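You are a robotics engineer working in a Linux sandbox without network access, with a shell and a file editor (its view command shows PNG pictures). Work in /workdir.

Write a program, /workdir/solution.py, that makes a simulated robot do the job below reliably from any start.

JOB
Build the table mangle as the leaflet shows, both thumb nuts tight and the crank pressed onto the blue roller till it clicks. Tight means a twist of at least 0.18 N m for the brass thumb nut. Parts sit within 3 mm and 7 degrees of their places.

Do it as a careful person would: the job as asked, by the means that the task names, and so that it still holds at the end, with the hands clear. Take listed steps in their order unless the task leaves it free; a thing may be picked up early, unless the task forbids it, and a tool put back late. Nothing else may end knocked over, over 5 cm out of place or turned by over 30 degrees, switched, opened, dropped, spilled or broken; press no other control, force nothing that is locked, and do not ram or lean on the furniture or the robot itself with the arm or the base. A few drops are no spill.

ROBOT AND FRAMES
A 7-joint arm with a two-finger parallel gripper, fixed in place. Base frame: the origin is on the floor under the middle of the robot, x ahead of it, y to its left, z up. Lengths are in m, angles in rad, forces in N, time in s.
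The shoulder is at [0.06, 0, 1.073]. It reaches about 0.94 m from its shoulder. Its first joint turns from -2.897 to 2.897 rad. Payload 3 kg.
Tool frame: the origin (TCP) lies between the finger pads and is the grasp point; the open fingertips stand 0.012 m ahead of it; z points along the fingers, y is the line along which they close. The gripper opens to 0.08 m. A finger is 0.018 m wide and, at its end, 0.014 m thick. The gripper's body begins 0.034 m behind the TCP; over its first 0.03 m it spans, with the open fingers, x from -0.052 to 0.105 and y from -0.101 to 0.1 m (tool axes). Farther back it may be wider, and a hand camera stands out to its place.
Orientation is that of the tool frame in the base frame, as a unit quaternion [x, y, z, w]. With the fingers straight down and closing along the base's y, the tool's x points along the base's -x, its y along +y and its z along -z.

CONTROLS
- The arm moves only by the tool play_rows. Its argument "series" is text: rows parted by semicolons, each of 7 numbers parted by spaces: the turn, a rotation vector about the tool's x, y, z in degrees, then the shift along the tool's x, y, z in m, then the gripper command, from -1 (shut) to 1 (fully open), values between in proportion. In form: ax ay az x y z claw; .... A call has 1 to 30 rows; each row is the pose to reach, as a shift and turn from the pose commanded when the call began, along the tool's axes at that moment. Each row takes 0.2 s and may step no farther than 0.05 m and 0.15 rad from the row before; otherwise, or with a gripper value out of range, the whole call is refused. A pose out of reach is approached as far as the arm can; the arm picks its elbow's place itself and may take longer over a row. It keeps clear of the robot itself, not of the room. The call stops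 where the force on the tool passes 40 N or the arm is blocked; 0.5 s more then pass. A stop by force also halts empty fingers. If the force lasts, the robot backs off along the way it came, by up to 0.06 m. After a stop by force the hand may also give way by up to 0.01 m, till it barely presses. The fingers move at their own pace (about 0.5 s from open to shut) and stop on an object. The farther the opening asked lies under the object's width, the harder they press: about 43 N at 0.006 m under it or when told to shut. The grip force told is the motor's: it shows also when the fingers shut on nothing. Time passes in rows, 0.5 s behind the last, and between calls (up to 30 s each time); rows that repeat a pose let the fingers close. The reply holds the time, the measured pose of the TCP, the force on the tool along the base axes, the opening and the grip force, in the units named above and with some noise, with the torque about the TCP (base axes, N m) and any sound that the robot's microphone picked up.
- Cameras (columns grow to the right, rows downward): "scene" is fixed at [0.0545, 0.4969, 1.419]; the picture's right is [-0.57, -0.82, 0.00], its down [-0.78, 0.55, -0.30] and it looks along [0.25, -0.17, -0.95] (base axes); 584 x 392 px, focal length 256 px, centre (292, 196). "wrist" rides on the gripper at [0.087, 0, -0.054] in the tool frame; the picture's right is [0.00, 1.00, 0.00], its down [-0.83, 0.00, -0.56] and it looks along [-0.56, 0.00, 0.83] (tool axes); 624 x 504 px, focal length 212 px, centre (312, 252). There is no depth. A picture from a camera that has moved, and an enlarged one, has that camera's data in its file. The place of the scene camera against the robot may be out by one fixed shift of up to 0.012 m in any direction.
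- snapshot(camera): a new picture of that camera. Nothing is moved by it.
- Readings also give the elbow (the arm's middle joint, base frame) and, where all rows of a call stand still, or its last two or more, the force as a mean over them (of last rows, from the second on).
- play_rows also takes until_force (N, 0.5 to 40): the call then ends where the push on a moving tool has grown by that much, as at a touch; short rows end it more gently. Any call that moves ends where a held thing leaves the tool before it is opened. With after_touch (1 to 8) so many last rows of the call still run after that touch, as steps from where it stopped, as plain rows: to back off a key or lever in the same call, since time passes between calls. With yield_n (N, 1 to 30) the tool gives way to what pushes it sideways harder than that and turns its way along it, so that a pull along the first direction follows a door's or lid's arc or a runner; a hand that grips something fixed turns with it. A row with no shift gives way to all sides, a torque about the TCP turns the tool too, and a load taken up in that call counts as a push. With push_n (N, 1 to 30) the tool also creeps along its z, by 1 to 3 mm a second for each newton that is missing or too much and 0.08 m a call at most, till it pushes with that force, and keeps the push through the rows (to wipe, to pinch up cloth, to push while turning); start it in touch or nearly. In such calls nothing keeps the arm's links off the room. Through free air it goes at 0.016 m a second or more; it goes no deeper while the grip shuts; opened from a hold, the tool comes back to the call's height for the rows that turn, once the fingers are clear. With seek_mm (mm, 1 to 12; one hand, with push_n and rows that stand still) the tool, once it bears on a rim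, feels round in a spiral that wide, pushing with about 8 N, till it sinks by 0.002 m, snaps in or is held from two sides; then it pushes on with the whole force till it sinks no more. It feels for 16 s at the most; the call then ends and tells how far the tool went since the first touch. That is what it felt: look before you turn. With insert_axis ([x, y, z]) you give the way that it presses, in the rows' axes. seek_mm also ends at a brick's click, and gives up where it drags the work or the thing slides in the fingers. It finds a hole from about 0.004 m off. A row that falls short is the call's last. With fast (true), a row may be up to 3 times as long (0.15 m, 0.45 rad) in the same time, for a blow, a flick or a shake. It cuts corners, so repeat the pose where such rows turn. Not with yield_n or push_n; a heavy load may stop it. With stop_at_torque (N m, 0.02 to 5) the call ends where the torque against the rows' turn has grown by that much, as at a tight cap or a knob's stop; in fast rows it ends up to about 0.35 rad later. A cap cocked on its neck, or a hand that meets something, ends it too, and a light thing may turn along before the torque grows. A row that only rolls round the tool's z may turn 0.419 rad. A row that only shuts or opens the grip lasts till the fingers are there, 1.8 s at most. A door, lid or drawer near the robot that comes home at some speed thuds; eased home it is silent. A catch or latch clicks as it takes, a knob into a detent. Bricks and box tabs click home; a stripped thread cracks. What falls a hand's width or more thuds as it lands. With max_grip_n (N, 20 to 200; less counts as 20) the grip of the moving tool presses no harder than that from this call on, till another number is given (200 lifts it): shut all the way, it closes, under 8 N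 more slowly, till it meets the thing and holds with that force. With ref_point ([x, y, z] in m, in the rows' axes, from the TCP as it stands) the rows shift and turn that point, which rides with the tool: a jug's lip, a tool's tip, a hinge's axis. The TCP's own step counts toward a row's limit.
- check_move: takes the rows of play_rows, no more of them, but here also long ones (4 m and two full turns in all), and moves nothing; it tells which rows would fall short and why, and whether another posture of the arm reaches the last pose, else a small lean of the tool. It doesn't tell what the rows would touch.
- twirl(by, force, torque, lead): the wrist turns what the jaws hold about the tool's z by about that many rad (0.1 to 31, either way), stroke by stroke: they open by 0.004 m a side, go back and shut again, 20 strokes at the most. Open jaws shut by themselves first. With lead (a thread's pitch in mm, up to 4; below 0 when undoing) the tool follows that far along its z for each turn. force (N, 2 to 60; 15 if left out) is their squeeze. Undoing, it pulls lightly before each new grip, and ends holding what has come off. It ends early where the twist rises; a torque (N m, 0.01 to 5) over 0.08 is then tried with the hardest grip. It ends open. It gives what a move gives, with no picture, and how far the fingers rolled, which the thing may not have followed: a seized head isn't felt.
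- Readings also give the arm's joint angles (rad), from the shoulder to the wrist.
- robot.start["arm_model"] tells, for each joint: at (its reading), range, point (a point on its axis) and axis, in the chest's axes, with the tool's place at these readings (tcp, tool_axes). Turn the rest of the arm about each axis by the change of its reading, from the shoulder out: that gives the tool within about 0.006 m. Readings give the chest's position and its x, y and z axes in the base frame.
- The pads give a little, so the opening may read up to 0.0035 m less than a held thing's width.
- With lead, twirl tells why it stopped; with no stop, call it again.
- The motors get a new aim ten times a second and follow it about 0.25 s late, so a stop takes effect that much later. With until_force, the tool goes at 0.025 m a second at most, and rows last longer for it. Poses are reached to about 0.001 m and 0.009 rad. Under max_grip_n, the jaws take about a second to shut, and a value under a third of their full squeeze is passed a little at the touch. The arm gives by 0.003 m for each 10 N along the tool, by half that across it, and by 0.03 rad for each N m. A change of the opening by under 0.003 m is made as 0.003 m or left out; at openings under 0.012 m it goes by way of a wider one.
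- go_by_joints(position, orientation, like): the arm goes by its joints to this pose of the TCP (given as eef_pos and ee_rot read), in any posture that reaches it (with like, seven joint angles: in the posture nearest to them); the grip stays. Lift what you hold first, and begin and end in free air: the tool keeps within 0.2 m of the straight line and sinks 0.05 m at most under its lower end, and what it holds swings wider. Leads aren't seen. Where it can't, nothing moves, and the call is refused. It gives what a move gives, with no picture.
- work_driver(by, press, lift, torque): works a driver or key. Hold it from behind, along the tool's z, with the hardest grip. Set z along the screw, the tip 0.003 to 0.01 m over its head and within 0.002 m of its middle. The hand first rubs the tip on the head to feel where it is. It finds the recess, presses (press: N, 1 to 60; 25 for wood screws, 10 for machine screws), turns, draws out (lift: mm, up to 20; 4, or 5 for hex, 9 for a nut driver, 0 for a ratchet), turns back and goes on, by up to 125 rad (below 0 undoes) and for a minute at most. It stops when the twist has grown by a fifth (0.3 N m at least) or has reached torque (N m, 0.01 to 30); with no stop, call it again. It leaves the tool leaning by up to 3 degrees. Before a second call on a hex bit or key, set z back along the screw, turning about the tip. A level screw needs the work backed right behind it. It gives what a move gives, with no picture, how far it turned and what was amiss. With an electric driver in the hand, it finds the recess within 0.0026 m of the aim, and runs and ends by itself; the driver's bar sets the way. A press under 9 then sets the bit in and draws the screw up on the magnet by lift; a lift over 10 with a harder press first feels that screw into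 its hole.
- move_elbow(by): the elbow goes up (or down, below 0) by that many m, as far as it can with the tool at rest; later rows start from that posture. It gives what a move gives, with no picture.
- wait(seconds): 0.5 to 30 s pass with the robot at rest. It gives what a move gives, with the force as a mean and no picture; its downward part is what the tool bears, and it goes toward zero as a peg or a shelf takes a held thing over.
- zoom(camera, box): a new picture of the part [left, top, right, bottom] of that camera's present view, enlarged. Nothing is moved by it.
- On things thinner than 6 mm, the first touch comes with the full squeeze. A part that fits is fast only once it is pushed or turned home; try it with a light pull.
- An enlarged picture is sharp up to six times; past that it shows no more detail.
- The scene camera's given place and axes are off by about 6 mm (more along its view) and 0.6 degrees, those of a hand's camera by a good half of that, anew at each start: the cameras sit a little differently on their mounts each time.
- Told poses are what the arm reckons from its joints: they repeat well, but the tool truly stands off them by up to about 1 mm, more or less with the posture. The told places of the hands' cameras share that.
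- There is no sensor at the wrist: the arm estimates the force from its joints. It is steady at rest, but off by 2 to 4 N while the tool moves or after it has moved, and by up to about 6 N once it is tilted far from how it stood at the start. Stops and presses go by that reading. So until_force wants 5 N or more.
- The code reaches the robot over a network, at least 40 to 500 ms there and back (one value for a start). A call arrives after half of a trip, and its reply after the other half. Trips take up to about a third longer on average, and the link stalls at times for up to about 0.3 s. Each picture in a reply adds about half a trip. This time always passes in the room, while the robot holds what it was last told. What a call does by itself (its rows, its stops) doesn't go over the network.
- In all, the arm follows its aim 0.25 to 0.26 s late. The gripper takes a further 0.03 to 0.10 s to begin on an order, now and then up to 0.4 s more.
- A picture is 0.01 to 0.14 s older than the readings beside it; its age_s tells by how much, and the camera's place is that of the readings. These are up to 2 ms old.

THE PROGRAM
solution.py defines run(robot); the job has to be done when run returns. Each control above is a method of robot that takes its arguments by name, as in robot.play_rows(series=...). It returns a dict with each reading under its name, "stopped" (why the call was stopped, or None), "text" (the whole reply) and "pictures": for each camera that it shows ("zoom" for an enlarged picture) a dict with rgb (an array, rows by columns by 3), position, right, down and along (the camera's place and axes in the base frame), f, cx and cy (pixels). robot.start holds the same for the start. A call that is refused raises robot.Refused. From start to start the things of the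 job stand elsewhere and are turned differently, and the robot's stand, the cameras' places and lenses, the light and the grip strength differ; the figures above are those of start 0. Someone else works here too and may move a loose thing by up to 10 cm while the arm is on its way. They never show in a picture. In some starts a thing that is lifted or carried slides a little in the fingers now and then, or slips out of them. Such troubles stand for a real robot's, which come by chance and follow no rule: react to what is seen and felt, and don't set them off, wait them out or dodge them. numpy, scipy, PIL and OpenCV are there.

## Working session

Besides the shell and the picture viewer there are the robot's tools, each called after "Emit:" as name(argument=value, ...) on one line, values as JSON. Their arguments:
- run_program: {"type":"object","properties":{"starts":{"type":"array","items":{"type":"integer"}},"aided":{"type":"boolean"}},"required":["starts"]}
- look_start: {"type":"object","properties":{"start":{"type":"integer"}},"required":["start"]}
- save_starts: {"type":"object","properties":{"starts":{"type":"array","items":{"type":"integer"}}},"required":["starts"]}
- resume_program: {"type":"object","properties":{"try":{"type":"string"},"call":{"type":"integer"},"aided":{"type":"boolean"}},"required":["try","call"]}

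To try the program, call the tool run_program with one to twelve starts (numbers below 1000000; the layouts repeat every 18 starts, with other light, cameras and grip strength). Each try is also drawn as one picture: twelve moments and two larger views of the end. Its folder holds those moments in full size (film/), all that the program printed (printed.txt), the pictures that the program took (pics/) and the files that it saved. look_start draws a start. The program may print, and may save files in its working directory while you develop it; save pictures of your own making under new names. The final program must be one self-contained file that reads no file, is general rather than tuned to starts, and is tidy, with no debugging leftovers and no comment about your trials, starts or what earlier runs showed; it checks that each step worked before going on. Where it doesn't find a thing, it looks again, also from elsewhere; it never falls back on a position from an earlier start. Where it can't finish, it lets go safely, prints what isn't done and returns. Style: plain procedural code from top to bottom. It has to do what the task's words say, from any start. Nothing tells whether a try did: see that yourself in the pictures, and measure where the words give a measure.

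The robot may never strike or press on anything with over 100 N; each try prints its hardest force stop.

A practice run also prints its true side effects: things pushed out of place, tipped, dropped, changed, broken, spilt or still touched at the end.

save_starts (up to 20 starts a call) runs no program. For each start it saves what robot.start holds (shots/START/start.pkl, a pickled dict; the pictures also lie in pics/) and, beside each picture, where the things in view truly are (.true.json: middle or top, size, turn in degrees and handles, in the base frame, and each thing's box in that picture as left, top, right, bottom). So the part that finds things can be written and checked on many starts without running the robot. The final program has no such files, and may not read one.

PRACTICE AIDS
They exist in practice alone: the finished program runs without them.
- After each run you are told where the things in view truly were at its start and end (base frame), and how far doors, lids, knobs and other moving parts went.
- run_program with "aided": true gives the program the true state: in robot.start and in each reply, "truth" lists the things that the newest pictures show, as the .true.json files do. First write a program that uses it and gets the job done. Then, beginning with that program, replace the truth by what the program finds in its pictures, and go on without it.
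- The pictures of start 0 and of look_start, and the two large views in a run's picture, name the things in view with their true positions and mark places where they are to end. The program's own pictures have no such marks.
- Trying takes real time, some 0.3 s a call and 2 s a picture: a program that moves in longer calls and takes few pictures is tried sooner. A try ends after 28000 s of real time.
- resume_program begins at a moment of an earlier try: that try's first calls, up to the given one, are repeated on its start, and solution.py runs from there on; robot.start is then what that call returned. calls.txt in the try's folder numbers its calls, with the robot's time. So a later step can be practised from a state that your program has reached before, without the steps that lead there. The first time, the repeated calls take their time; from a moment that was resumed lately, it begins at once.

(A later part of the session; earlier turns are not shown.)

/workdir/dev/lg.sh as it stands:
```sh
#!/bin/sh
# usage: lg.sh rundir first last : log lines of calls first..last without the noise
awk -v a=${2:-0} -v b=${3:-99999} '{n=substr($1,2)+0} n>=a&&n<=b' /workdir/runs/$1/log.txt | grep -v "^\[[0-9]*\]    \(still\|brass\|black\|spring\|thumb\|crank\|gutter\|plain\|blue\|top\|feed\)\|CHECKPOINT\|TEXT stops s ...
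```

View /workdir/dev/t.png

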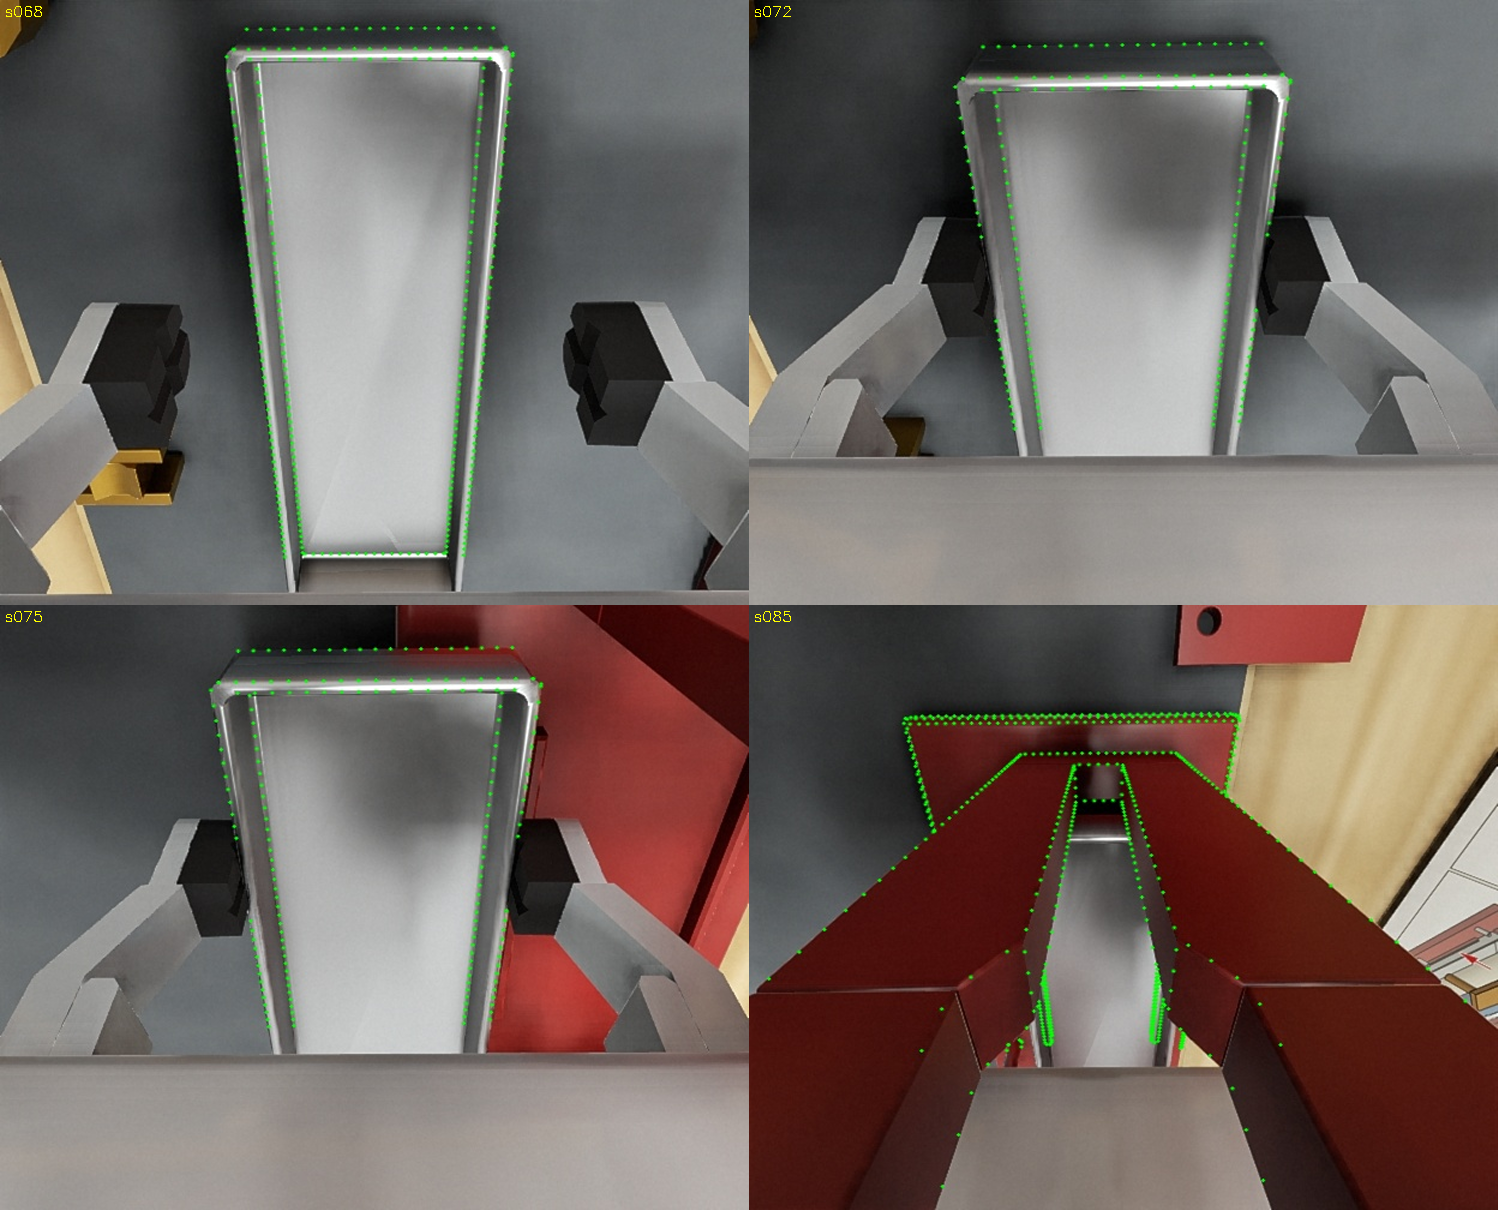

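```bash
cd /workdir && sh dev/lg.sh 041_start120 56 200 170 | grep -v "spot\|match.*None" | head -90
```

```text
[59] match spring 0.99 [-170.  -61.   12.] lean 0 truth spring T0 [-0.6  0.7  0.7]
[59] survey done; missing []
[63] match gutter 0.91 [ 156. -217.    6.] lean 4 truth gutter T0 [ 0.9 -0.3 -1. ]
[63] grip gutter [-47.   0.  20.] [0. 1. 0.] tilt 8 69.4
[65] hover fit 0.60 [ 0.3  0.8 -1.1 -0.1 -0.1  0. ]
[67] feel 30.0 left -0.0 F [-0.8 -0.1 -0.7] None [ 0.2  1.  -0.   0.1  0.   0. ]
[68] gripped w 55.4 of 55.4 F [-0.6  0.  -0.6] [ 0.7  0.5  0.1  0.2 -0.   0. ]
[69] swung 0.53/0.53 [ 0.2 -0.3 -0.1 -0.   0.1  0.1]
[69] in hand 0.53/0.64 w 55.4 [ 0.2 -0.3 -0.1 -0.   0.1  0.1] [-1.9  0.2 -4.3  0.4 -3.2 -0.2]
[69] in hand 0.53/0.76 w 55.4 [ 0.2 -0.3 -0.1 -0.   0.1  0.1] [11.   0.4 -1.7  0.1  0.3 -0.7]
[70] seat room -1.0
[70] TROUBLE the hand has no room to put the gutter in as it holds it
[72] whole frame 0.82 [ 0.1 -0.1  0.3 -0.   0.  -0. ]
[72] seat room -1.0
[72] TROUBLE the hand has no room to put the gutter in as it holds it
[72] put down gutter [ 125.54 -201.06   16.48] tilt 8 lean 0
[75] feel 20.0 left 1.0 F [-1.2 -1.   5.9] None [ 0.1  0.4  1.   0.3 -0.1  0.2]
[80] whole frame 0.85 [-0.  -0.2  0.2 -0.  -0.   0. ]
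[84] match gutter 0.90 [ 170. -213.    7.] lean 0 truth gutter T0 [-0.3  0.5  0.1]
[84] grip gutter [47.  0. 20.] [0. 1. 0.] tilt 8 69.4
[86] hover fit 0.82 [ 0.3  0.3 -0.1 -0.4  0.4  0.4]
[88] feel 30.0 left -0.6 F [ 0.7 -0.6  0.2] None [ 0.5  0.2 -0.6  0.1 -0.3  0.2]
[89] gripped w 55.4 of 55.4 F [ 0.3 -0.9  1.6] [ 0.6 -0.3 -0.5 -0.1 -0.1  0.2]
[90] swung 0.74/0.74 [ 0.5 -0.1 -0.4  0.  -0.   0.1]
[90] in hand 0.74/0.83 w 55.4 [ 0.5 -0.1 -0.4  0.  -0.   0.1] [-1.2 -0.1 -1.1  0.3  0.   0.3]
[91] seat room 5.1
[93] swung 0.63/0.52 [ 0.3  0.   1.2 -0.   1.7  0.1]
[93] in hand 0.63/0.90 w 55.4 [-0.  0.  0.  0. -0. -0.] [-1.4 -0.1  0.5 -0.4  0.1 -0.1]
[94] frame here 0.72 [-0.8  0.  -0.2 -0.1 -0.  -0.1]
[102] feel 75.0 left 0.2 F [-0.9 -0.5 -1. ] None [ 0.3 -0.2  0.1  0.   0.1  0.1]
[103] frame here 0.82 [-0.4  0.2  0.5 -0.1  0.1 -0.1]
[106] feel 26.0 left -0.1 F [ 0.3  0.3 -1.2] None [-0.   0.1 -0.1 -0.   0.1  0.1]
[112] SITS gutter 0.90 [-0.2  0.6  0.5] 1.2 truth [-0.7  0.2  1. ] T0 frame [-0.7 -0.1 -0.2]
[112] ===== 1 brass bearing
[116] match brass bearing 0.88 [  30. -249.    8.] lean 0 truth brass bearing T0 [-0.9  1.1  1.7]
[120] match feed shelf 0.83 [-272. -266.   27.] lean 0 truth feed shelf T0 [-0.6  0.2 -0.2]
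[120] grip brass bearing [ 0 -3  7] [1. 0. 0.] tilt 10 37
[122] hover fit 0.94 [-0.2  0.5  0.3  0.8  0.2  0.3]
[124] feel 30.0 left -0.5 F [0.3 0.1 0.2] None [-0.   0.4 -0.5  0.1 -0.4  0.1]
[125] gripped w 22.8 of 23.0 F [0.2 0.2 0.2] [ 0.1  0.5 -0.4 -0.2 -0.2  0.1]
[126] swung 0.94/0.94 [-0.6 -0.   0.1  0.1 -0.  -0.1]
[126] in hand 0.94/0.94 w 22.8 [-0.6 -0.   0.1  0.1 -0.  -0.1] [-0.6 -0.   0.1  0.3 -0.  -0.1]
[127] seat room 5.1
[130] swung 0.91/0.91 [ 0.4  0.  -0.   0.   1.4  0. ]
[130] in hand 0.91/0.92 w 22.8 [-0.  0.  0. -0.  0.  0.] [-0.5 -0.   0.4  0.2 -0.9  0.3]
[131] frame here 0.82 [-0.3  0.7  0.4  0.1  0.   0. ]
[136] feel 47.6 left -0.4 F [-0.6 -0.4 -0.1] None [ 0.1 -0.8 -0.4 -0.1  0.1 -0.1]
[142] SITS brass bearing 0.88 [-0.5 -0.2  0.7] 1.1 truth [-0.4 -0.3 -0.9] T0 frame [-0.1  0.5 -0.3]
[142] ===== 2 brass bearing
[146] match brass bearing 0.91 [-330. -169.    8.] lean 0 truth brass bearing T0 [0.4 0.2 2. ]
[150] match feed shelf 0.85 [-271. -265.   27.] lean 0 truth feed shelf T0 [-0.1  0.4 -0.1]
[150] grip brass bearing [0 3 7] [1. 0. 0.] tilt 10 37
[152] hover fit 0.92 [-0.5 -0.8  0.2 -0.7  0.1 -0.1]
[154] feel 30.0 left -0.6 F [-0.1 -1.3  0.4] None [ 0.3  0.4 -0.6  0.1 -0.1  0.2]
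[155] gripped w 22.8 of 23.0 F [-0.3 -1.3  0.2] [ 0.4  0.2 -0.6  0.  -0.1  0.2]
[156] swung 0.91/0.91 [-0.5 -0.   0.3 -0.1 -0.   0.1]
[156] in hand 0.91/0.92 w 22.8 [-0.5 -0.   0.3 -0.1 -0.   0.1] [-1.3  0.1  0.7 -0.1 -1.1  0.1]
[157] seat room 6.1
[160] swung 0.92/0.91 [-0.4 -0.  -0.  -0.  -1.4 -0. ]
[160] in hand 0.92/0.92 w 22.8 [ 0. -0.  0.  0. -0. -0.] [-0.3 -0.   0.3  0.   0.2 -0. ]
[161] frame here 0.84 [-0.1 -0.4  0.4 -0.1 -0.1 -0. ]
[166] feel 47.6 left -0.7 F [ 0.  -2.5 -0.4] None [ 0.3 -0.1 -0.7  0.2  0.  -0.1]
[172] SITS brass bearing 0.90 [ 0.4 -0.3 -0.1] 0.5 truth [ 0.4 -0.7 -0.9] T0 frame [-0.2  0.   0.1]
[172] ===== 3 plain roller
[176] match plain roller 0.91 [315.  13.  19.] lean 0 truth plain roller T90 [-0.2  1.2  1.1]
[176] grip plain roller [31  0  0] [0. 1. 0.] tilt -8 52
[179] hover fit 0.88 [-0.5 -0.  -0.3  0.2  0.1 -0. ]
[181] feel 30.0 left -0.5 F [-1.5 -1.7 -0.1] None [-1.1  1.1 -0.5  0.1 -0.1  0.1]
[182] gripped w 37.7 of 38.0 F [-4.5 -3.7  0.7] [-0.5  0.7 -0.3 -0.1  0.1  0.1]
[183] swung 0.92/0.92 [-0.7 -0.   0.3  0.   0.   0.1]
[183] in hand 0.92/0.90 w 37.7 [-0.7 -0.   0.3  0.   0.   0.1] [-0.7 -0.   0.4  0.   0.1  0.1]
[184] seat room 6.8
[186] elbow 0.029 [ 1.3   0.54 -0.37  2.18  0.1   0.48  1.67] [ 0.2  0.4 -0.6  0.1 -0.3 -0.1]
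[188] swung 0.30/0.87 [ 0.3 -0.   1.7 -0.   2.7 -0. ]
[188] in hand 0.87/0.87 w 37.7 [ 0.3 -0.   1.7 -0.   2.7 -0. ] [ 0.2 -0.   1.7 -0.   2.6 -0. ]
[188] seat room 3.3
[191] swung 0.25/0.77 [ 0.4 -0.   1.8 -0.   2.7 -0. ]
[191] in hand 0.77/0.75 w 37.7 [ 0.4 -0.   1.8 -0.   2.7 -0. ] [ 0.2  0.   2.3 -0.   3.  -0. ]
[191] seat room -1.0
[191] TROUBLE the hand has no room to put the plain roller in as it holds it
[193] whole frame 0.83 [ 0.2  0.1  0.5  0.  -0.   0. ]
[193] seat room -1.0
[193] TROUBLE the hand has no room to put the plain roller in as it holds it
[193] put down plain roller [ 131.55 -201.66   19.65] tilt -14 lean 0
[196] feel 20.0 left -0.2 F [ 0.5 -2.1 -2.5] None [-1.   0.4 -0.2  0.1  0.1 -0. ]
```

```bash
cd /workdir && python dev/tile.py dev/t.png 3 0.85 0 runs/041_start120/s063.jpg runs/041_start120/s065.jpg runs/041_start120/s069.jpg runs/041_start120/s084.jpg runs/041_start120/s086.jpg runs/041_start120/s090.jpg; cat src/50_find.py
```

```text
# ---------------------------------------------------------------- finding the loose parts

SMALL = "brass bearing", "black bearing", "thumb nut", "spring"
LARGE = "feed shelf", "gutter", "top bar", "plain roller", "blue roller"
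ODD_LEAD = 0.06
YAWS = {"thumb nut": (0, 15), "brass bearing": range(0, 180, 12), "black bearing": range(0, 180, 12),
        "crank": range(0, 360, 8), "blue roller": range(0, 360, 4)}
SHELF_ON_SIDE = 74.4
TOPPLED = {"feed shelf": (SHELF_ON_SIDE, -SHELF_ON_SIDE, 180), "top bar": (141, -141, 180), "gutter": (180,)}


def on_board(points):
    """Points in millimetres on the work board, counted from where the frame stood at first."""
    return apply(inv(state.board), points) / MM


def middle_of(name):
    return SHAPES[name]["span"].mean(0)


def within(points, T, span):
    flat = apply(inv(T), points)[..., :2] / MM
    return ((flat > span[:, 0]) & (flat < span[:, 1])).all(-1)


def ground_at(points, doubt=0):
    """The height of the table, the board or the frame's base under the points, or within doubt millimetres of them."""
    on_base = within(points, state.frame, BASE_SPAN + [-doubt, doubt])
    on_wood = within(points, state.board, BOARD_SPAN + [-2 * doubt, 2 * doubt])
    return state.board[2, 3] + (BASE_HEIGHT * on_base - BOARD_HEIGHT * ~on_wood) * MM


def resting(name, T, spot):
    """The part, turned like T, let down with its middle over a spot."""
    T = pose(spot - T[:3, :3] @ middle_of(name), T[:3, :3])
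    corners = apply(T, SHAPES[name]["corners"])
    return pose([0, 0, (ground_at(corners) - corners[:, 2]).max()]) @ T


def usual_turns(name):
    """The turns in which a part lies flat; on a second search also those in which it lies when it has toppled."""
    if name == "spring":
        return [np.eye(4)] + [turn(Z, yaw) @ turn(Y, 90) for yaw in range(0, 180, 10)]
    rolls = (0, 180) if name == "crank" else (0, *TOPPLED.get(name, ())) if state.surveys > 1 else (0,)
    return [turn(Z, yaw) @ turn(X, roll) for roll in rolls for yaw in YAWS.get(name, range(0, 180, 4))]


def all_turns(name):
    """Turns that cover every way in which a part can lie; a long one does not stand on end."""
    if name.endswith("roller"):
        return [T @ turn(Y, pitch) for T in usual_turns(name) for pitch in (-16, -8, 0, 8, 16)]
    if name in LARGE:
        return [turn(Z, yaw) @ turn(Y, pitch) @ turn(X, roll)
                for yaw in range(0, 360, 6) for pitch in (-18, -8, 0, 8, 18) for roll in range(0, 181, 15)]
    ups = [turn(Y, np.degrees(np.arccos(1 - 2 * k / 170))) @ turn(Z, 137.508 * k) for k in np.arange(170) + 0.5]
    if name in ("thumb nut", "spring"):
        return [inv(up) for up in ups if name != "spring" or up[2, 2] > -0.1]
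    return [turn(Z, yaw) @ up for up in ups if up[2, 1] >= 0 or name == "crank" for yaw in range(0, 360, 15)]


def board_colour(view):
    pixels = project(view, apply(state.board, box(range(-390, 460, 15), range(-265, -60, 15), (0,)) * MM))
    return np.median(sample(view.soft, pixels[inside(view, pixels)][None])[0], axis=0)


def tinted(name, pixels):
    """Which pixels have the part's colour, going by the board's grey."""
    r, g, b = np.moveaxis(pixels / state.grey, -1, 0)
    warm, light = (r - b) / (r + b + 0.3), (r + g + b) / 3
    red = (r > 1.5 * g) & (np.abs(g - b) < 0.35 * (r - g))
    grey, yellow = np.abs(warm) < 0.13, ((warm > 0.13) | (warm > 0.03) & (light > 1.6)) & ~red
    black = grey & (light < 0.9)
    return {"gutter": grey, "spring": grey & (light > 0.3), "top bar": red, "blue roller": warm < -0.13, "black bearing": black,
            "crank": yellow | black}.get(name, yellow)


def colour_share(name, views, T, screens):
    """How much of the part, so far as it shows, has its colour."""
    points, hits = apply(T, SHAPES[name]["filling"]), [np.zeros(3)]
    for view in views:
        pixels = project(view, points)
        shows = inside(view, pixels) & ~hidden(points, view.camera[:3, 3], [*view.screens, *screens])
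        hits.append(tinted(name, sample(view.soft, pixels[None])[0, shows]))
    return min(1, np.concatenate(hits).mean() / 0.8)


def widened(mask, pixels):
    size = 2 * int(round(pixels)) + 1
    return cv2.dilate(mask.astype(np.uint8), cv2.getStructuringElement(cv2.MORPH_ELLIPSE, (size, size))) > 0


def scale_of(view):
    """Pixels for each millimetre on the board."""
    return view.f * MM / (view.camera[2, 3] - state.board[2, 3])


def board_places(view):
    """For each pixel, the x and y at which it shows the board."""
    pixels = np.dstack(np.meshgrid(*map(np.arange, view.rgb.shape[1::-1]))) + 0.5
    return on_board(rays_to_height(view, pixels, state.board[2, 3]))[..., :2]


def standing_out(view):
    """The pixels that are unlike what lies along the board from them, and also unlike what lies across it."""
    corner = np.array([-560, -340, 0])
    grid = corner + 2 * np.dstack(np.meshgrid(np.arange(570), np.arange(250), [0]))
    flat = np.log(sample(view.soft, project(view, apply(state.board, grid * MM))) + 25)
    unlike = [np.linalg.norm(flat - median_filter(flat, size), axis=2) for size in ((1, 61, 1), (61, 1, 1))]
    return sample(np.minimum(*unlike), (board_places(view) - corner[:2]) / 2 + 0.5) > 0.3


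def stray_pixels(view, things):
    """The pixels of the work area that stand out or show a sharp edge, and that no known thing accounts for."""
    x, y = np.moveaxis(board_places(view), -1, 0)
    inward = np.minimum(np.minimum(x - BOARD_SPAN[0, 0], BOARD_SPAN[0, 1] - x),
                        np.minimum(y - BOARD_SPAN[1, 0], BOARD_SPAN[1, 1] - y))
    known = np.zeros(x.shape, bool)
    above_base = {"solids": FRAME["solids"][1:]}
    for shape, T in [(above_base, state.frame), (HOLDERS, state.board), (BASKETS, state.board), *state.leaflet,
                     *view.screens, *things]:
        known |= silhouette(view, shape, T) > 0
    columns, rows = edge_points(FRAME, state.frame, view, ())[1].astype(int).T
    known[rows, columns] = True
    detail = np.linalg.norm(view.soft - cv2.GaussianBlur(view.soft, (0, 0), 1.2), axis=2)
    sharp = (detail > 0.06 * (view.soft.mean(2) + 25)) & (np.abs(inward - 2) > 10) & (y > -300)
    shaded = widened(known | silhouette(view, FRAME, state.frame), 9 * scale_of(view))
    work_area = (np.abs(x - 10) < 550) & (y > -312) & (y < 130)
    return work_area & (sharp & ~widened(known, 3.5 * scale_of(view)) | view.odd & ~shaded)


def over_board(view, mask):
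    """The pixels of a mask as points just over the board."""
    return rays_to_height(view, np.argwhere(mask)[:, ::-1] + 0.5, state.board[2, 3] + 8 * MM)


def coils_in(view):
    """The view with nothing left in it but the patches that are finely striped all over, as a spring is."""
    if "coils" not in vars(view):
        mm = scale_of(view)
        fine = cv2.GaussianBlur(view.rgb.mean(2), (0, 0), max(0.6, 0.25 * mm))
        coarse = cv2.GaussianBlur(fine, (0, 0), max(1.8, 0.75 * mm))
        striped = widened(np.abs(fine - coarse) > 0.045 * (coarse + 25), mm)
        patches = np.float32(widened(~widened(~striped, 5 * mm), 4 * mm)[..., None] * state.grey)
        view.coils = SimpleNamespace(**{**vars(view), "rgb": patches, "soft": cv2.GaussianBlur(patches, (0, 0), 1)})
    return view.coils


def coil_match(T, view, taken):
    """How well a spring's outline and the striped patch round it cover one another, but for the pixels taken."""
    outline = silhouette(view, COIL_OUTLINE, T) > 0
    near = cv2.distanceTransform(np.uint8(~outline), cv2.DIST_L2, 3) < 5 * scale_of(view)
    patch = view.rgb.any(2) & near & (outline | ~taken)
    return (outline & patch).sum() / max(1, (outline | patch).sum())


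def refine_spring(guesses, views, screens):
    """A spring's coils offer edges everywhere, so it is fitted to its striped patch."""
    views = [coils_in(view) for view in views]
    taken = [widened(sum(silhouette(view, *screen) for screen in screens), scale_of(view)) for view in views]
    fits = [fit(COIL_OUTLINE, T, views, trust((6, 6, 0.03), (0.02, 0.02, 8)), (4, 3, 3, 3), screens)[0] for T in guesses]
    shares = [np.mean([coil_match(T, *seen) for seen in zip(views, taken)]) for T in fits]
    return fits[np.argmax(shares)], np.interp(max(shares), (0.35, 0.95), (0, 1)), 1


def refine(name, guesses, views, screens):
    """The best of the guesses, drawn onto the views, with the share of its edges and colour that they bear out."""
    if not guesses:
        return None, 0, 0
    if name == "spring":
        return refine_spring(guesses, views, screens)
    shape, level = SHAPES[name], trust((6, 6, 0.3), (0.1, 0.1, 8))
    reaches = np.array([3, 2.5, 2, 1.5, 1, 0.7]) * (2.2 if name in LARGE else 1.5 if name == "crank" else 1)
    T, share, _ = best_fit(shape, guesses, views, level, reaches, screens)
    if name in LARGE:
        guesses = [T] + [slid for _, slid in search(shape, [T], views[0], 1.5, 45, 1, tinted(name, views[0].soft))]
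        T, share, _ = best_fit(shape, guesses, views, level, reaches[2:], screens)
    leaning = best_fit(shape, [T, *guesses], views, trust((6, 6, 3), 3 if name in LARGE else 8), reaches, screens)
    if leaning[1] > share + ODD_LEAD:
        T, share, _ = leaning
    if name in TOPPLED and share < 0.75 and tilt_of(T[:3, 2]) > 10:
        middle = pose(middle_of(name))
        rolled = [raised(T @ middle @ turn(X, roll) @ inv(middle), mm) for roll in range(-18, 19, 6) for mm in (-8, -4, 0, 4)]
        guesses = [T] + [slid for _, slid in search(shape, rolled, views[0], 1.5, 12, 10, tinted(name, views[0].soft))]
        T, share, _ = best_fit(shape, guesses, views, trust((6, 6, 3), 3), reaches[1:], screens)
    return T, share, colour_share(name, views, T, screens)


def guess_near(name, turns, spot, window, view, keep, lift=0):
    guesses = [raised(resting(name, T, spot), lift) for T in turns]
    shape, view = (COIL_OUTLINE, coils_in(view)) if name == "spring" else (SHAPES[name], view)
    return search(shape, guesses, view, 1 if name in SMALL else 2, window, keep, tinted(name, view.soft))


def large_parts(views, names, things):
    """The best match in the views for each of the named large parts, if it is good enough."""
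    hunches = {name: [] for name in names}
    for view in views:
        points = over_board(view, stray_pixels(view, things))
        cells, counts = np.unique(np.round(points[:, :2] / 0.09), axis=0, return_counts=True)
        for x, y in cells[counts > 25 * scale_of(view) ** 2] * 0.09:
            for name in names:
                found = guess_near(name, usual_turns(name), np.array([x, y, state.board[2, 3]]), 50, view, 2)
                hunches[name] += [(score, T, view) for score, T in found]
    matches = []
    for name in names:
        for _, T, view in sorted(hunches[name], key=lambda hunch: -hunch[0])[:8]:
            spot = apply(T, middle_of(name))
            others = [other for other in views if other is not view and inside(other, project(other, spot), 30)]
            T, edges, colour = refine(name, [T], [view] + others, things)
            shown = max(inside(v, project(v, apply(T, SHAPES[name]["p"]))).mean() for v in views)
            matches.append((edges * colour * shown, name, T))
    found = {}
    for score, name, T in sorted(matches, key=lambda match: -match[0]):
        others = [(FRAME, state.frame), *things, *placed(found.values())]
        if score > 0.4 and name not in found and least_room(SHAPES[name], T, others) > -4:
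            log('   large %s %.2f' % (name, score), on_board(apply(T, middle_of(name))).round())  # dev
            found[name] = Part(name, T)
    return list(found.values())


def spot_of(view, mask):
    """Where a patch of pixels lies, its length and how much of it has the colour of each kind of part."""
    (x, y), sides, _ = cv2.minAreaRect(np.float32(over_board(view, mask)[:, :2] / MM))
    place = np.array([x * MM, y * MM, ground_at(np.array([x * MM, y * MM, 0])) + 8 * MM])
    return SimpleNamespace(place=place, length=max(sides), breadth=min(sides), area=mask.sum() / scale_of(view) ** 2,
                           tints={name: tinted(name, view.soft[mask]).mean() for name in SHAPES})


def pieces_of(view, mask):
    """A patch of pixels, and where it is long enough for several small parts, also its pieces."""
    whole = spot_of(view, mask)
    count = min(4, int(whole.length / 25))
    if count < 2:
        return [whole]
    labels = np.full(mask.shape, -1)
    labels[mask] = kmeans2(over_board(view, mask), count, minit="++", seed=0)[1]
    pieces = [spot_of(view, labels == k) for k in np.unique(labels[mask])]
    for piece in pieces:
        piece.area /= 2
    return [whole] + pieces


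def stray_spots(views, things):
    """The spots where something lies that is not among the known things; the plainest and those by the board first."""
    found = []
    for view in views:
        stray = stray_pixels(view, things)
        count, labels = cv2.connectedComponents(widened(stray, 4.5 * scale_of(view)).astype(np.uint8))
        patches = (stray & (labels == k) for k in range(1, count))
        found += [spot for mask in patches if mask.sum() > 20 * scale_of(view) ** 2 for spot in pieces_of(view, mask)]
    spots = []
    for spot in sorted(found, key=lambda spot: -spot.area):
        if spot.breadth > 7 and all(np.linalg.norm(spot.place - other.place) > 16 * MM for other in spots):
            spots.append(spot)
    return sorted(spots, key=lambda spot: not within(spot.place, state.board, BOARD_SPAN + [[-40, 40], [-40, 10]]))
```

View /workdir/dev/t.png

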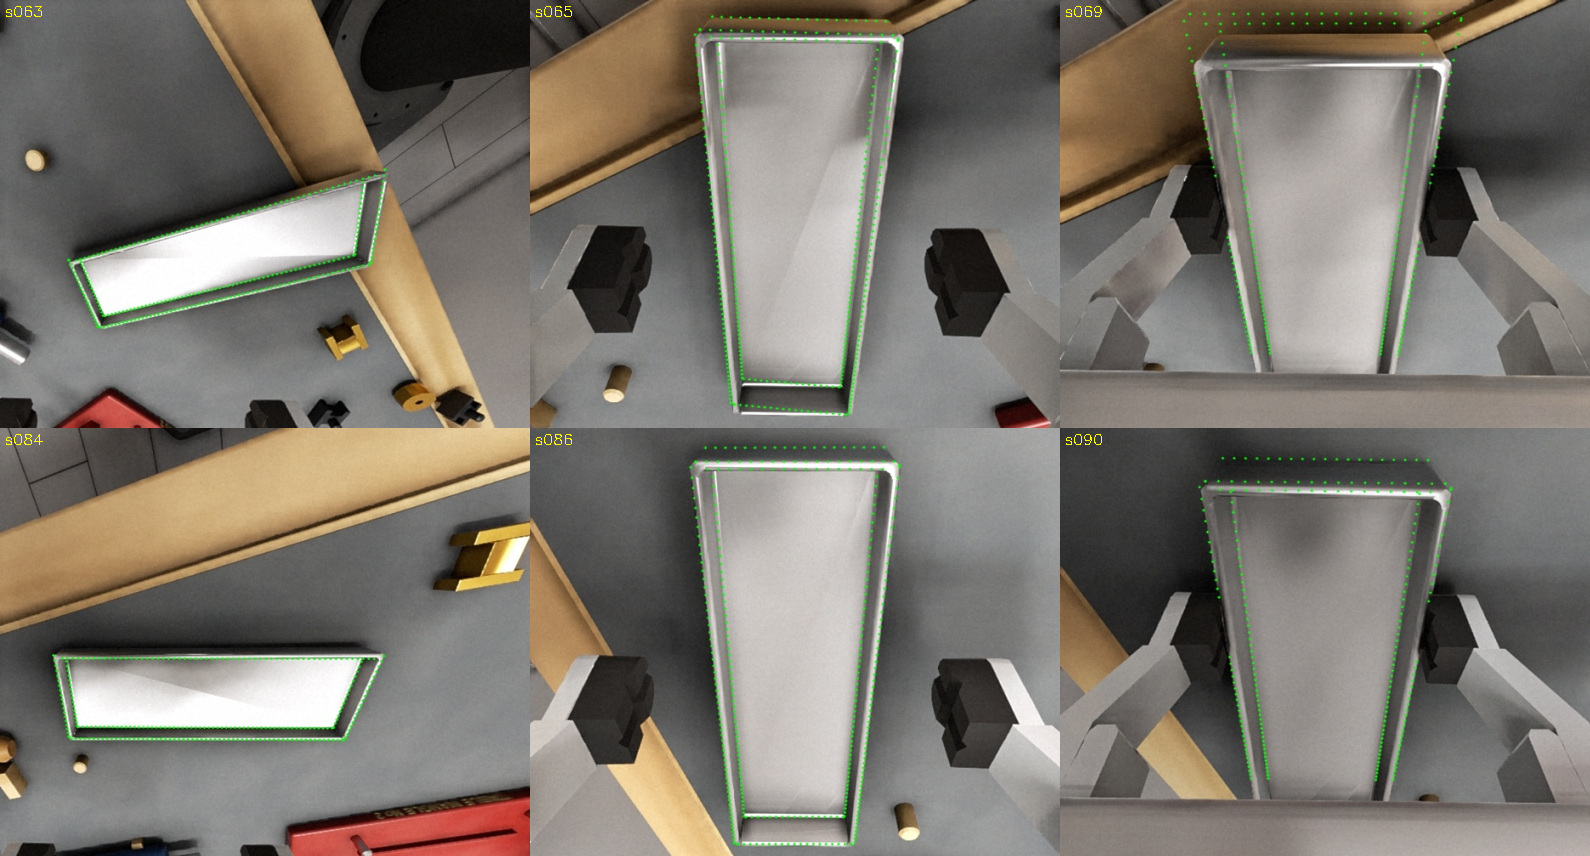

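```bash
cd /workdir && sh dev/lg.sh 041_start120 200 260 150 | grep -v "spot\|match.*None" | head -40; echo ......; awk '/===== 7/{f=1} /===== 9/{f=0} f' runs/041_start113/log.txt | grep -v "CHECKPOINT\|stops so far\|TEXT stopped in row\|^\[[0-9]*\]    [a-z]" | sed 's/stopped in row .*tool  /STOP /' | cut -c1-150 | head -120
```

```text
[201] whole frame 0.81 [ 0.1 -0.1  0.2 -0.  -0.   0. ]
[205] match plain roller 0.90 [  99. -210.   19.] lean 0 truth plain roller T90 [-0.1  0.3  0.7]
[205] grip plain roller [31  0  0] [0. 1. 0.] tilt -8 52
[207] hover fit 0.89 [-0.3  0.6  0.4  0.   0.  -0.1]
[209] feel 30.0 left -0.2 F [ 0.5 -0.7 -0.9] None [ 0.6  1.  -0.2  0.2 -0.2  0.2]
[210] gripped w 37.7 of 38.0 F [ 0.3 -0.7 -0.6] [ 0.8  0.1 -0.3  0.  -0.2  0.2]
[211] swung 0.89/0.89 [-0.1 -0.2  0.3  0.  -0.1  0.3]
[211] in hand 0.89/0.88 w 37.7 [-0.1 -0.2  0.3  0.  -0.1  0.3] [-0.1 -0.2  0.4  0.1  0.   0.3]
[212] seat room 6.6
[215] swung 0.87/0.65 [ 0.2 -0.   0.8  0.   1.1  0. ]
[215] in hand 0.87/0.88 w 37.7 [-0.  0.  0. -0.  0. -0.] [-0.1  0.   0.4  0.   0.2 -0. ]
[216] frame here 0.76 [-0.1 -0.   1.1  0.  -0.2 -0. ]
[223] feel 105.5 left 1.0 F [-0.4 -1.  -0.1] None [-0.3 -0.2  1.   0.   0.1 -0.1]
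[229] SITS plain roller 0.85 [-0.  -0.1  0.4] 0.2 truth [ 0.  -0.5 -0. ] T90 frame [-0.4 -0.   0.3]
[233] SITS plain roller 0.85 [ 0.  -0.   0.4] 0.3 truth [ 0.  -0.5 -0. ] T90 frame [-0.3 -0.   0.6]
[233] ===== 4 blue roller
[237] match blue roller 0.86 [326. -62.  19.] lean 0 truth blue roller T90 [-0.3  0.3  0.9]
[237] grip blue roller [0 0 0] [0. 1. 0.] tilt 16 52
[239] hover fit 0.88 [ 0.3 -0.1 -0.  -0.1 -0.   0.1]
[241] feel 30.0 left 0.1 F [ 0.3 -1.2 -1.4] None [-0.   0.3  0.1  0.2  0.1 -0.1]
[242] gripped w 37.7 of 38.0 F [ 0.2 -1.2 -1.3] [ 0.2  0.1  0.2  0.2 -0.1 -0.1]
[243] swung 0.89/0.89 [-0.5 -0.1 -0.2 -0.  -0.   0. ]
[243] in hand 0.89/0.90 w 37.7 [-0.5 -0.1 -0.2 -0.  -0.   0. ] [-0.4 -0.1 -0.4 -0.1 -0.2 -0. ]
[244] seat room 12.0
[247] swung 0.87/0.63 [ 0.   0.  -0.  -0.  -1.4  0. ]
[247] in hand 0.87/0.88 w 37.7 [ 0.  0.  0.  0.  0. -0.] [-0.   0.   0.2  0.   0.1 -0.1]
[248] frame here 0.85 [-0.4  0.1  0.4  0.  -0.  -0. ]
[255] feel 68.1 left 1.6 F [-1.  -0.7 -1.1] None [0.  0.1 1.6 0.1 0.2 0.2]
......
[404] ===== 7 spring
[408] match spring 0.96 [-170.  -62.   12.] lean 0 truth spring T0 [0.6 0.9 0.1]
[411] elbow 0.014 [ 1.26  0.62  0.27  1.77 -0.22  0.79 -0.98] [-0.4 -0.1 -0.6 -0.  -0.1 -0. ]
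[413] match feed shelf 0.90 [-341. -221.   27.] lean 0 truth feed shelf T0 [ 0.7  0.3 -0.9]
[413] grip spring [ 0  0 21] [-0.38  0.92  0.  ] tilt 0 31.2
[416] hover fit 0.87 [ 0.4 -0.7 -0.1 -0.5 -1.5 -2. ]
[418] feel 30.0 left -0.6 F [ 0.6 -0.7  0.5] None [ 0.3  0.2 -0.6 -0.4 -0.   0.1]
[419] gripped w 16.7 of 17.2 F [-0.6 -0.4 -0.8] [ 0.1 -0.1 -0.4 -0.2 -0.1  0.1]
[420] swung 0.78/0.78 [-0.6  0.1  0.6 -0.2 -0.1 -0.2]
[420] in hand 0.78/0.84 w 16.7 [-0.6  0.1  0.6 -0.2 -0.1 -0.2] [-2.4  0.3  2.3 -0.2  1.7 -0. ]
[421] seat room 7.1
[422] TROUBLE the spring has slipped out of the fingers
[428] frame in survey 0.84 [ 0.3  0.  -0.2 -0.  -0.   0.1]
[428] survey, large done; missing ['spring']
[428] spot [-133. -115.    8.] len 33 area 810 [] ['spring']
[432] match spring 0.89 [-129. -114.    9.] lean 90 truth spring T90 [ 0.9 -0.   0.5]
[432] survey done; missing []
[436] match spring 0.93 [-406. -130.   12.] lean 0 truth spring T0 [ 0.9 -0.1  0.1]
[440] match feed shelf 0.80 [-341. -221.   27.] lean 0 truth feed shelf T0 [ 0.8  0.3 -0.8]
[440] grip spring [ 0  0 21] [-0.92  0.38  0.  ] tilt 0 31.2
[442] hover fit 0.81 [-0.5  0.1 -0.   0.5  0.3 -2.3]
[444] feel 30.0 left 0.5 F [ 0.2  0.3 -1.2] None [-0.6  0.   0.5 -0.1  0.   0.1]
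[445] gripped w 16.7 of 17.2 F [ 0.   0.3 -1.4] [-0.5  0.3  0.4 -0.1  0.1  0.1]
[446] seat room 7.3
[449] swung 0.75/0.75 [ 0.   0.  -0.1 -0.1  0.1  0. ]
[449] in hand 0.75/0.87 w 15.6 [ 0.   0.  -0.1 -0.1  0.1  0. ] [ 1.5 -0.2  1.5  1.1  3.9  0. ]
[450] frame here 0.91 [ 0.1 -0.   0.  -0.   0.1  0. ]
[454] feel 36.5 left 3.7 F [ 0.4 -1.8  6.6] None [ 0.1  0.4  3.7  0.2  0.1 -0. ]
[454] feel -0.0 left 3.7 F [ 0.4 -1.8  6.6] None [ 0.1  0.4  3.7  0.2  0.1 -0. ]
[457] feel 8.7 left 4.1 F [ 0.4 -2.   6.4] None [-0.4  1.   4.1  0.1  0.2 -0. ]
[457] feel 0.0 left 4.1 F [ 0.4 -2.   6.4] None [-0.4  1.   4.1  0.1  0.2 -0. ]
[460] feel 9.1 left 4.0 F [-0.6 -2.4  7.3] None [-0.4  0.3  4.  -0.1  0.1 -0. ]
[460] feel 0.0 left 4.0 F [-0.6 -2.4  7.3] None [-0.4  0.3  4.  -0.1  0.1 -0. ]
[463] feel 9.0 left 3.8 F [-0.1 -1.6  6.3] None [ 0.3  1.1  3.8  0.1  0.2 -0. ]
[463] feel 0.0 left 3.8 F [-0.1 -1.6  6.3] None [ 0.3  1.1  3.8  0.1  0.2 -0. ]
[466] feel 8.8 left 4.1 F [-0.2 -0.4  1.7] STOP [-0.1  0.4  4.1 -0.1  0.1 -0. ]
[467] feel 4.1 left 3.9 F [ 0.1 -1.4  6.6] None [-0.   0.5  3.9  0.1  0.  -0. ]
[470] feel 8.9 left 3.8 F [-0.6 -2.1  4.8] None [-0.1  0.7  3.8  0.1  0.2 -0. ]
[470] feel 0.0 left 3.8 F [-0.6 -2.1  4.8] None [-0.1  0.7  3.8  0.1  0.2 -0. ]
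[473] feel 8.8 left 4.0 F [-0.1 -2.   1.1] STOP [-0.4 -0.5  4.  -0.1  0.1 -0. ]
[474] feel 4.0 left 3.7 F [-1.4 -3.8  7.1] None [-0.5 -0.4  3.7 -0.1  0.2 -0. ]
[475] TROUBLE the spring did not go in
[478] whole frame 0.84 [ 0.2  0.1  0.3  0.  -0.   0.1]
[478] seat room 7.3
[480] swung 0.74/0.80 [-1.1  0.   0.   0.  -3.1  0. ]
[480] in hand 0.74/0.88 w 15.6 [ 0. -0.  0. -0. -0.  0.] [ 2.2 -0.1  0.5  0.2  0.9  0.1]
[481] frame here 0.87 [ 0.1  0.1 -0.2  0.   0.  -0. ]
[485] feel 36.7 left 4.2 F [-1.1 -3.   8.1] None [0.1 0.5 4.2 0.2 0.2 0.1]
[485] feel -0.0 left 4.2 F [-1.1 -3.   8.1] None [0.1 0.5 4.2 0.2 0.2 0.1]
[488] feel 9.2 left 4.1 F [ 0.  -1.   8.2] None [-0.3  0.7  4.1  0.3  0.3  0.1]
[488] feel 0.0 left 4.1 F [ 0.  -1.   8.2] None [-0.3  0.7  4.1  0.3  0.3  0.1]
[491] feel 9.1 left 4.1 F [-0.8 -0.8 -1. ] STOP [-0.2 -0.1  4.1  0.   0.1  0.1]
[492] feel 4.1 left 4.0 F [-1.5 -3.1  6.9] None [-0.1  0.2  4.   0.   0.1  0.1]
[495] feel 9.0 left 4.4 F [ 1.1 -2.  -1.6] STOP [0.  0.2 4.4 0.  0.1 0.1]
[496] feel 4.4 left 4.1 F [ 0.2 -1.4  6.1] None [-0.2  1.2  4.1  0.1  0.3  0.1]
[499] feel 9.1 left 4.3 F [ 1.7 -0.6 -1.5] STOP [-0.3  0.2  4.3  0.1  0.3  0.1]
[500] feel 4.3 left 3.8 F [-0.6 -1.6  4.9] None [-0.3  1.   3.8  0.1  0.1  0.1]
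[503] feel 8.8 left 4.1 F [ 0.7 -2.1  6.4] None [0.2 0.6 4.1 0.1 0.3 0.1]
[503] feel 0.0 left 4.1 F [ 0.7 -2.1  6.4] None [0.2 0.6 4.1 0.1 0.3 0.1]
[506] feel 9.1 left 4.5 F [-0.9 -1.   0.6] STOP [-0.  -0.7  4.5  0.   0.1  0.1]
[507] feel 4.5 left 4.2 F [-2.8 -3.2  8.1] None [-0.1 -0.7  4.2  0.   0.1  0.1]
[508] TROUBLE the spring did not go in
[509] put down spring [ -49.99 -150.     21.35] tilt 0 lean 0
[511] feel 20.0 left 3.0 F [-0.8 -0.5 -0.6] STOP [-0.8 -0.4  3.  -0.1 -0.1  0.3]
[512] feel 3.0 left 3.0 F [ 0.6  0.2 -1.4] STOP [-0.7  0.1  3.   0.  -0.2  0.3]
[516] whole frame 0.81 [0.1 0.2 0.4 0.  0.  0. ]
[520] match spring 0.93 [ -51. -150.   12.] lean 0 truth spring T0 [0.2 0.2 0.1]
[524] match feed shelf 0.89 [-340. -221.   27.] lean 0 truth feed shelf T0 [ 0.6 -0.  -0.6]
[524] grip spring [ 0  0 21] [-0.92  0.38  0.  ] tilt 0 31.2
[526] hover fit 0.90 [ 0.3  0.1 -0.   0.1 -0.7 -0.9]
[528] feel 30.0 left 0.1 F [ 0.6 -0.9 -0.6] None [ 0.1 -0.2  0.1  0.1  0.3  0.1]
[529] gripped w 15.6 of 17.2 F [ 0.5 -0.9 -0.6] [-0.1 -0.2  0.1  0.3  0.1  0.1]
[530] swung 0.84/0.84 [-0.3  0.1  0.2 -0.  -0.1  0.1]
[530] in hand 0.84/0.88 w 15.6 [-0.3  0.1  0.2 -0.  -0.1  0.1] [-5.   0.1  2.9 -0.1  5.5  0. ]
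[531] seat room 7.2
[533] swung 0.78/0.85 [-1.1 -0.   0.  -0.  -3.1  0. ]
[533] in hand 0.85/0.89 w 15.6 [-1.1 -0.   0.  -0.  -3.1  0. ] [ 2.4 -0.2 -1.4  1.  -7.5  0.1]
[533] seat room 7.6
[536] swung 0.70/0.69 [ 0.6 -0.1  0.1 -0.1  1.5 -0. ]
[536] in hand 0.70/0.87 w 15.6 [-0.  -0.1 -0.  -0.1  0.  -0. ] [ 2.  -0.2  4.4  1.5  9.2  0. ]
[536] seat room 7.7
[539] swung 0.89/0.88 [ 0.6 -0.  -0.1 -0.   1.5  0. ]
[539] in hand 0.89/0.90 w 15.6 [ 0. -0. -0. -0.  0.  0.] [  0.   -0.1  -1.5  -0.1 -11.3   0.1]
[540] frame here 0.92 [ 0.  -0.3  0.4  0.   0.   0. ]
[544] feel 36.2 left 0.9 F [ 0.  -2.1  1.9] None [ 0.5 -0.6  0.9 -0.2 -0.1  0.1]
[548] PEG 0.93 0.91 [ 0.79 -0.14] bearing [ 0.5 -1.  -0.1] coil [-98.7  -2.9 130.9]
[551] feel 30.0 left 0.5 F [ 0.1 -0.8 -0.7] None [ 0.2  0.4  0.5 -0.1  0.  -0. ]
[552] gripped w 16.3 of 17.2 F [-0.2 -0.8 -1.1] [ 0.5  0.2  0.5 -0.   0.1 -0. ]
[556] CENTRE spring 0.8 [-0.1  0.   1.5 -0.1  0.  -0. ]
[560] PEG 0.90 0.94 [0.65 1.08] bearing [ 0.5  0.9 -0.1] coil [-98.8   3.8 130.8]
[564] SITS spring 0.46 [ 0.   0.4 -0. ] 1.6 truth [ 1.6  2.5 -0. ] T5 frame [0.5 0.3 0.7]
[564] ===== 8 spring
[568] match spring 0.86 [-129. -114.    8.] lean 90 truth spring T90 [0.7 0.7 0.5]
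[572] match feed shelf 0.92 [-341. -221.   27.] lean 0 truth feed shelf T0 [ 0.8  0.3 -0.8]
[572] grip spring [ 0  0 21] [0. 1. 0.] tilt -30 31.2
[574] hover fit 0.87 [ 0.7  0.4 -0.2  0.1 -0.1 -2.3]
[576] feel 30.0 left -0.1 F [0.6 0.2 0.3] None [ 0.2 -0.1 -0.1 -0.1  0.  -0.1]
[577] gripped w 15.6 of 17.2 F [0.4 0.  0.4] [ 0.  -0.1 -0.1 -0.1  0.1 -0.1]
[578] swung 0.93/0.93 [-0.3 -0.3  0.2  0.5 -0.   0.8]
[578] in hand 0.93/0.94 w 15.6 [-0.3 -0.3  0.2  0.5 -0.   0.8] [ 3.9 -0.4  2.1  0.3 10.6  0.5]
[579] put down spring [-135.26 -154.49   21.97] tilt 58 lean 2
[580] elbow 0.028 [ 0.59  0.72  0.58  2.26  0.53 -0.27 -1.02] [ 0.5  0.2  0.  -0.1  0.1 -0.1]
[583] feel 20.0 left 0.3 F [1.2 1.3 1.1] None [ 0.1  0.2  0.3 -0.   0.   0.3]
[590] match spring 0.89 [-140. -150.   12.] lean 0 truth spring T180 [0.5 0.1 0.1]
[594] match feed shelf 0.89 [-341. -221.   27.] lean 0 truth feed shelf T0 [ 0.7  0.1 -1. ]
[594] grip spring [ 0  0 21] [-0.38  0.92  0.  ] tilt 0 31.2
[596] hover fit 0.91 [ 1.   0.  -0.1  0.1 -1.7 -1.2]
[598] feel 30.0 left -0.2 F [ 0.3 -0.6 -0.7] None [ 0.2  0.4 -0.2 -0.1  0.3 -0. ]
[599] gripped w 16.7 of 17.2 F [ 0.2 -0.5 -0.6] [ 0.4  0.1 -0.2  0.2  0.3 -0. ]
[600] swung 0.86/0.86 [-0.9  0.1  0.5  0.  -0.1 -0.1]
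[600] in hand 0.86/0.87 w 16.7 [-0.9  0.1  0.5  0.  -0.1 -0.1] [ -4.4   0.1   1.1  -0.1 -10.3  -0.1]
[601] seat room 7.3
[603] elbow 0.012 [ 1.07  0.52 -0.33  2.19  0.35  0.48 -0.18] [-0.2  0.1 -0.3  0.2 -0.   0.2]
[605] swung 0.78/0.86 [-0.5 -0.   0.  -0.  -1.6 -0. ]
[605] in hand 0.86/0.85 w 16.7 [-0.5 -0.   0.  -0.  -1.6 -0. ] [ 0.1 -0.4 -0.2  0.6 -1.2 -0. ]
[606] frame here 0.94 [ 0.3  0.1  0.1  0.  -0.1 -0. ]
[610] feel 36.4 left 9.4 F [-0.1  0.3 -1.4] STOP [-0.7  0.7  9.4  0.1  0.   0.3]
[611] feel 9.4 left 0.7 F [0.4 1.  1. ] None [-0.   0.9  0.7  0.2  0.1  0.2]
[615] PEG 0.93 0.88 [-1.19  0.26] bearing [-0.5 -0.8 -0.1] coil [ 98.3  -2.3 130.9]
[619] feel 30.0 left 0.6 F [ 0.1  0.3 -0.3] None [-0.2  0.5  0.6  0.   0.1  0.1]
```

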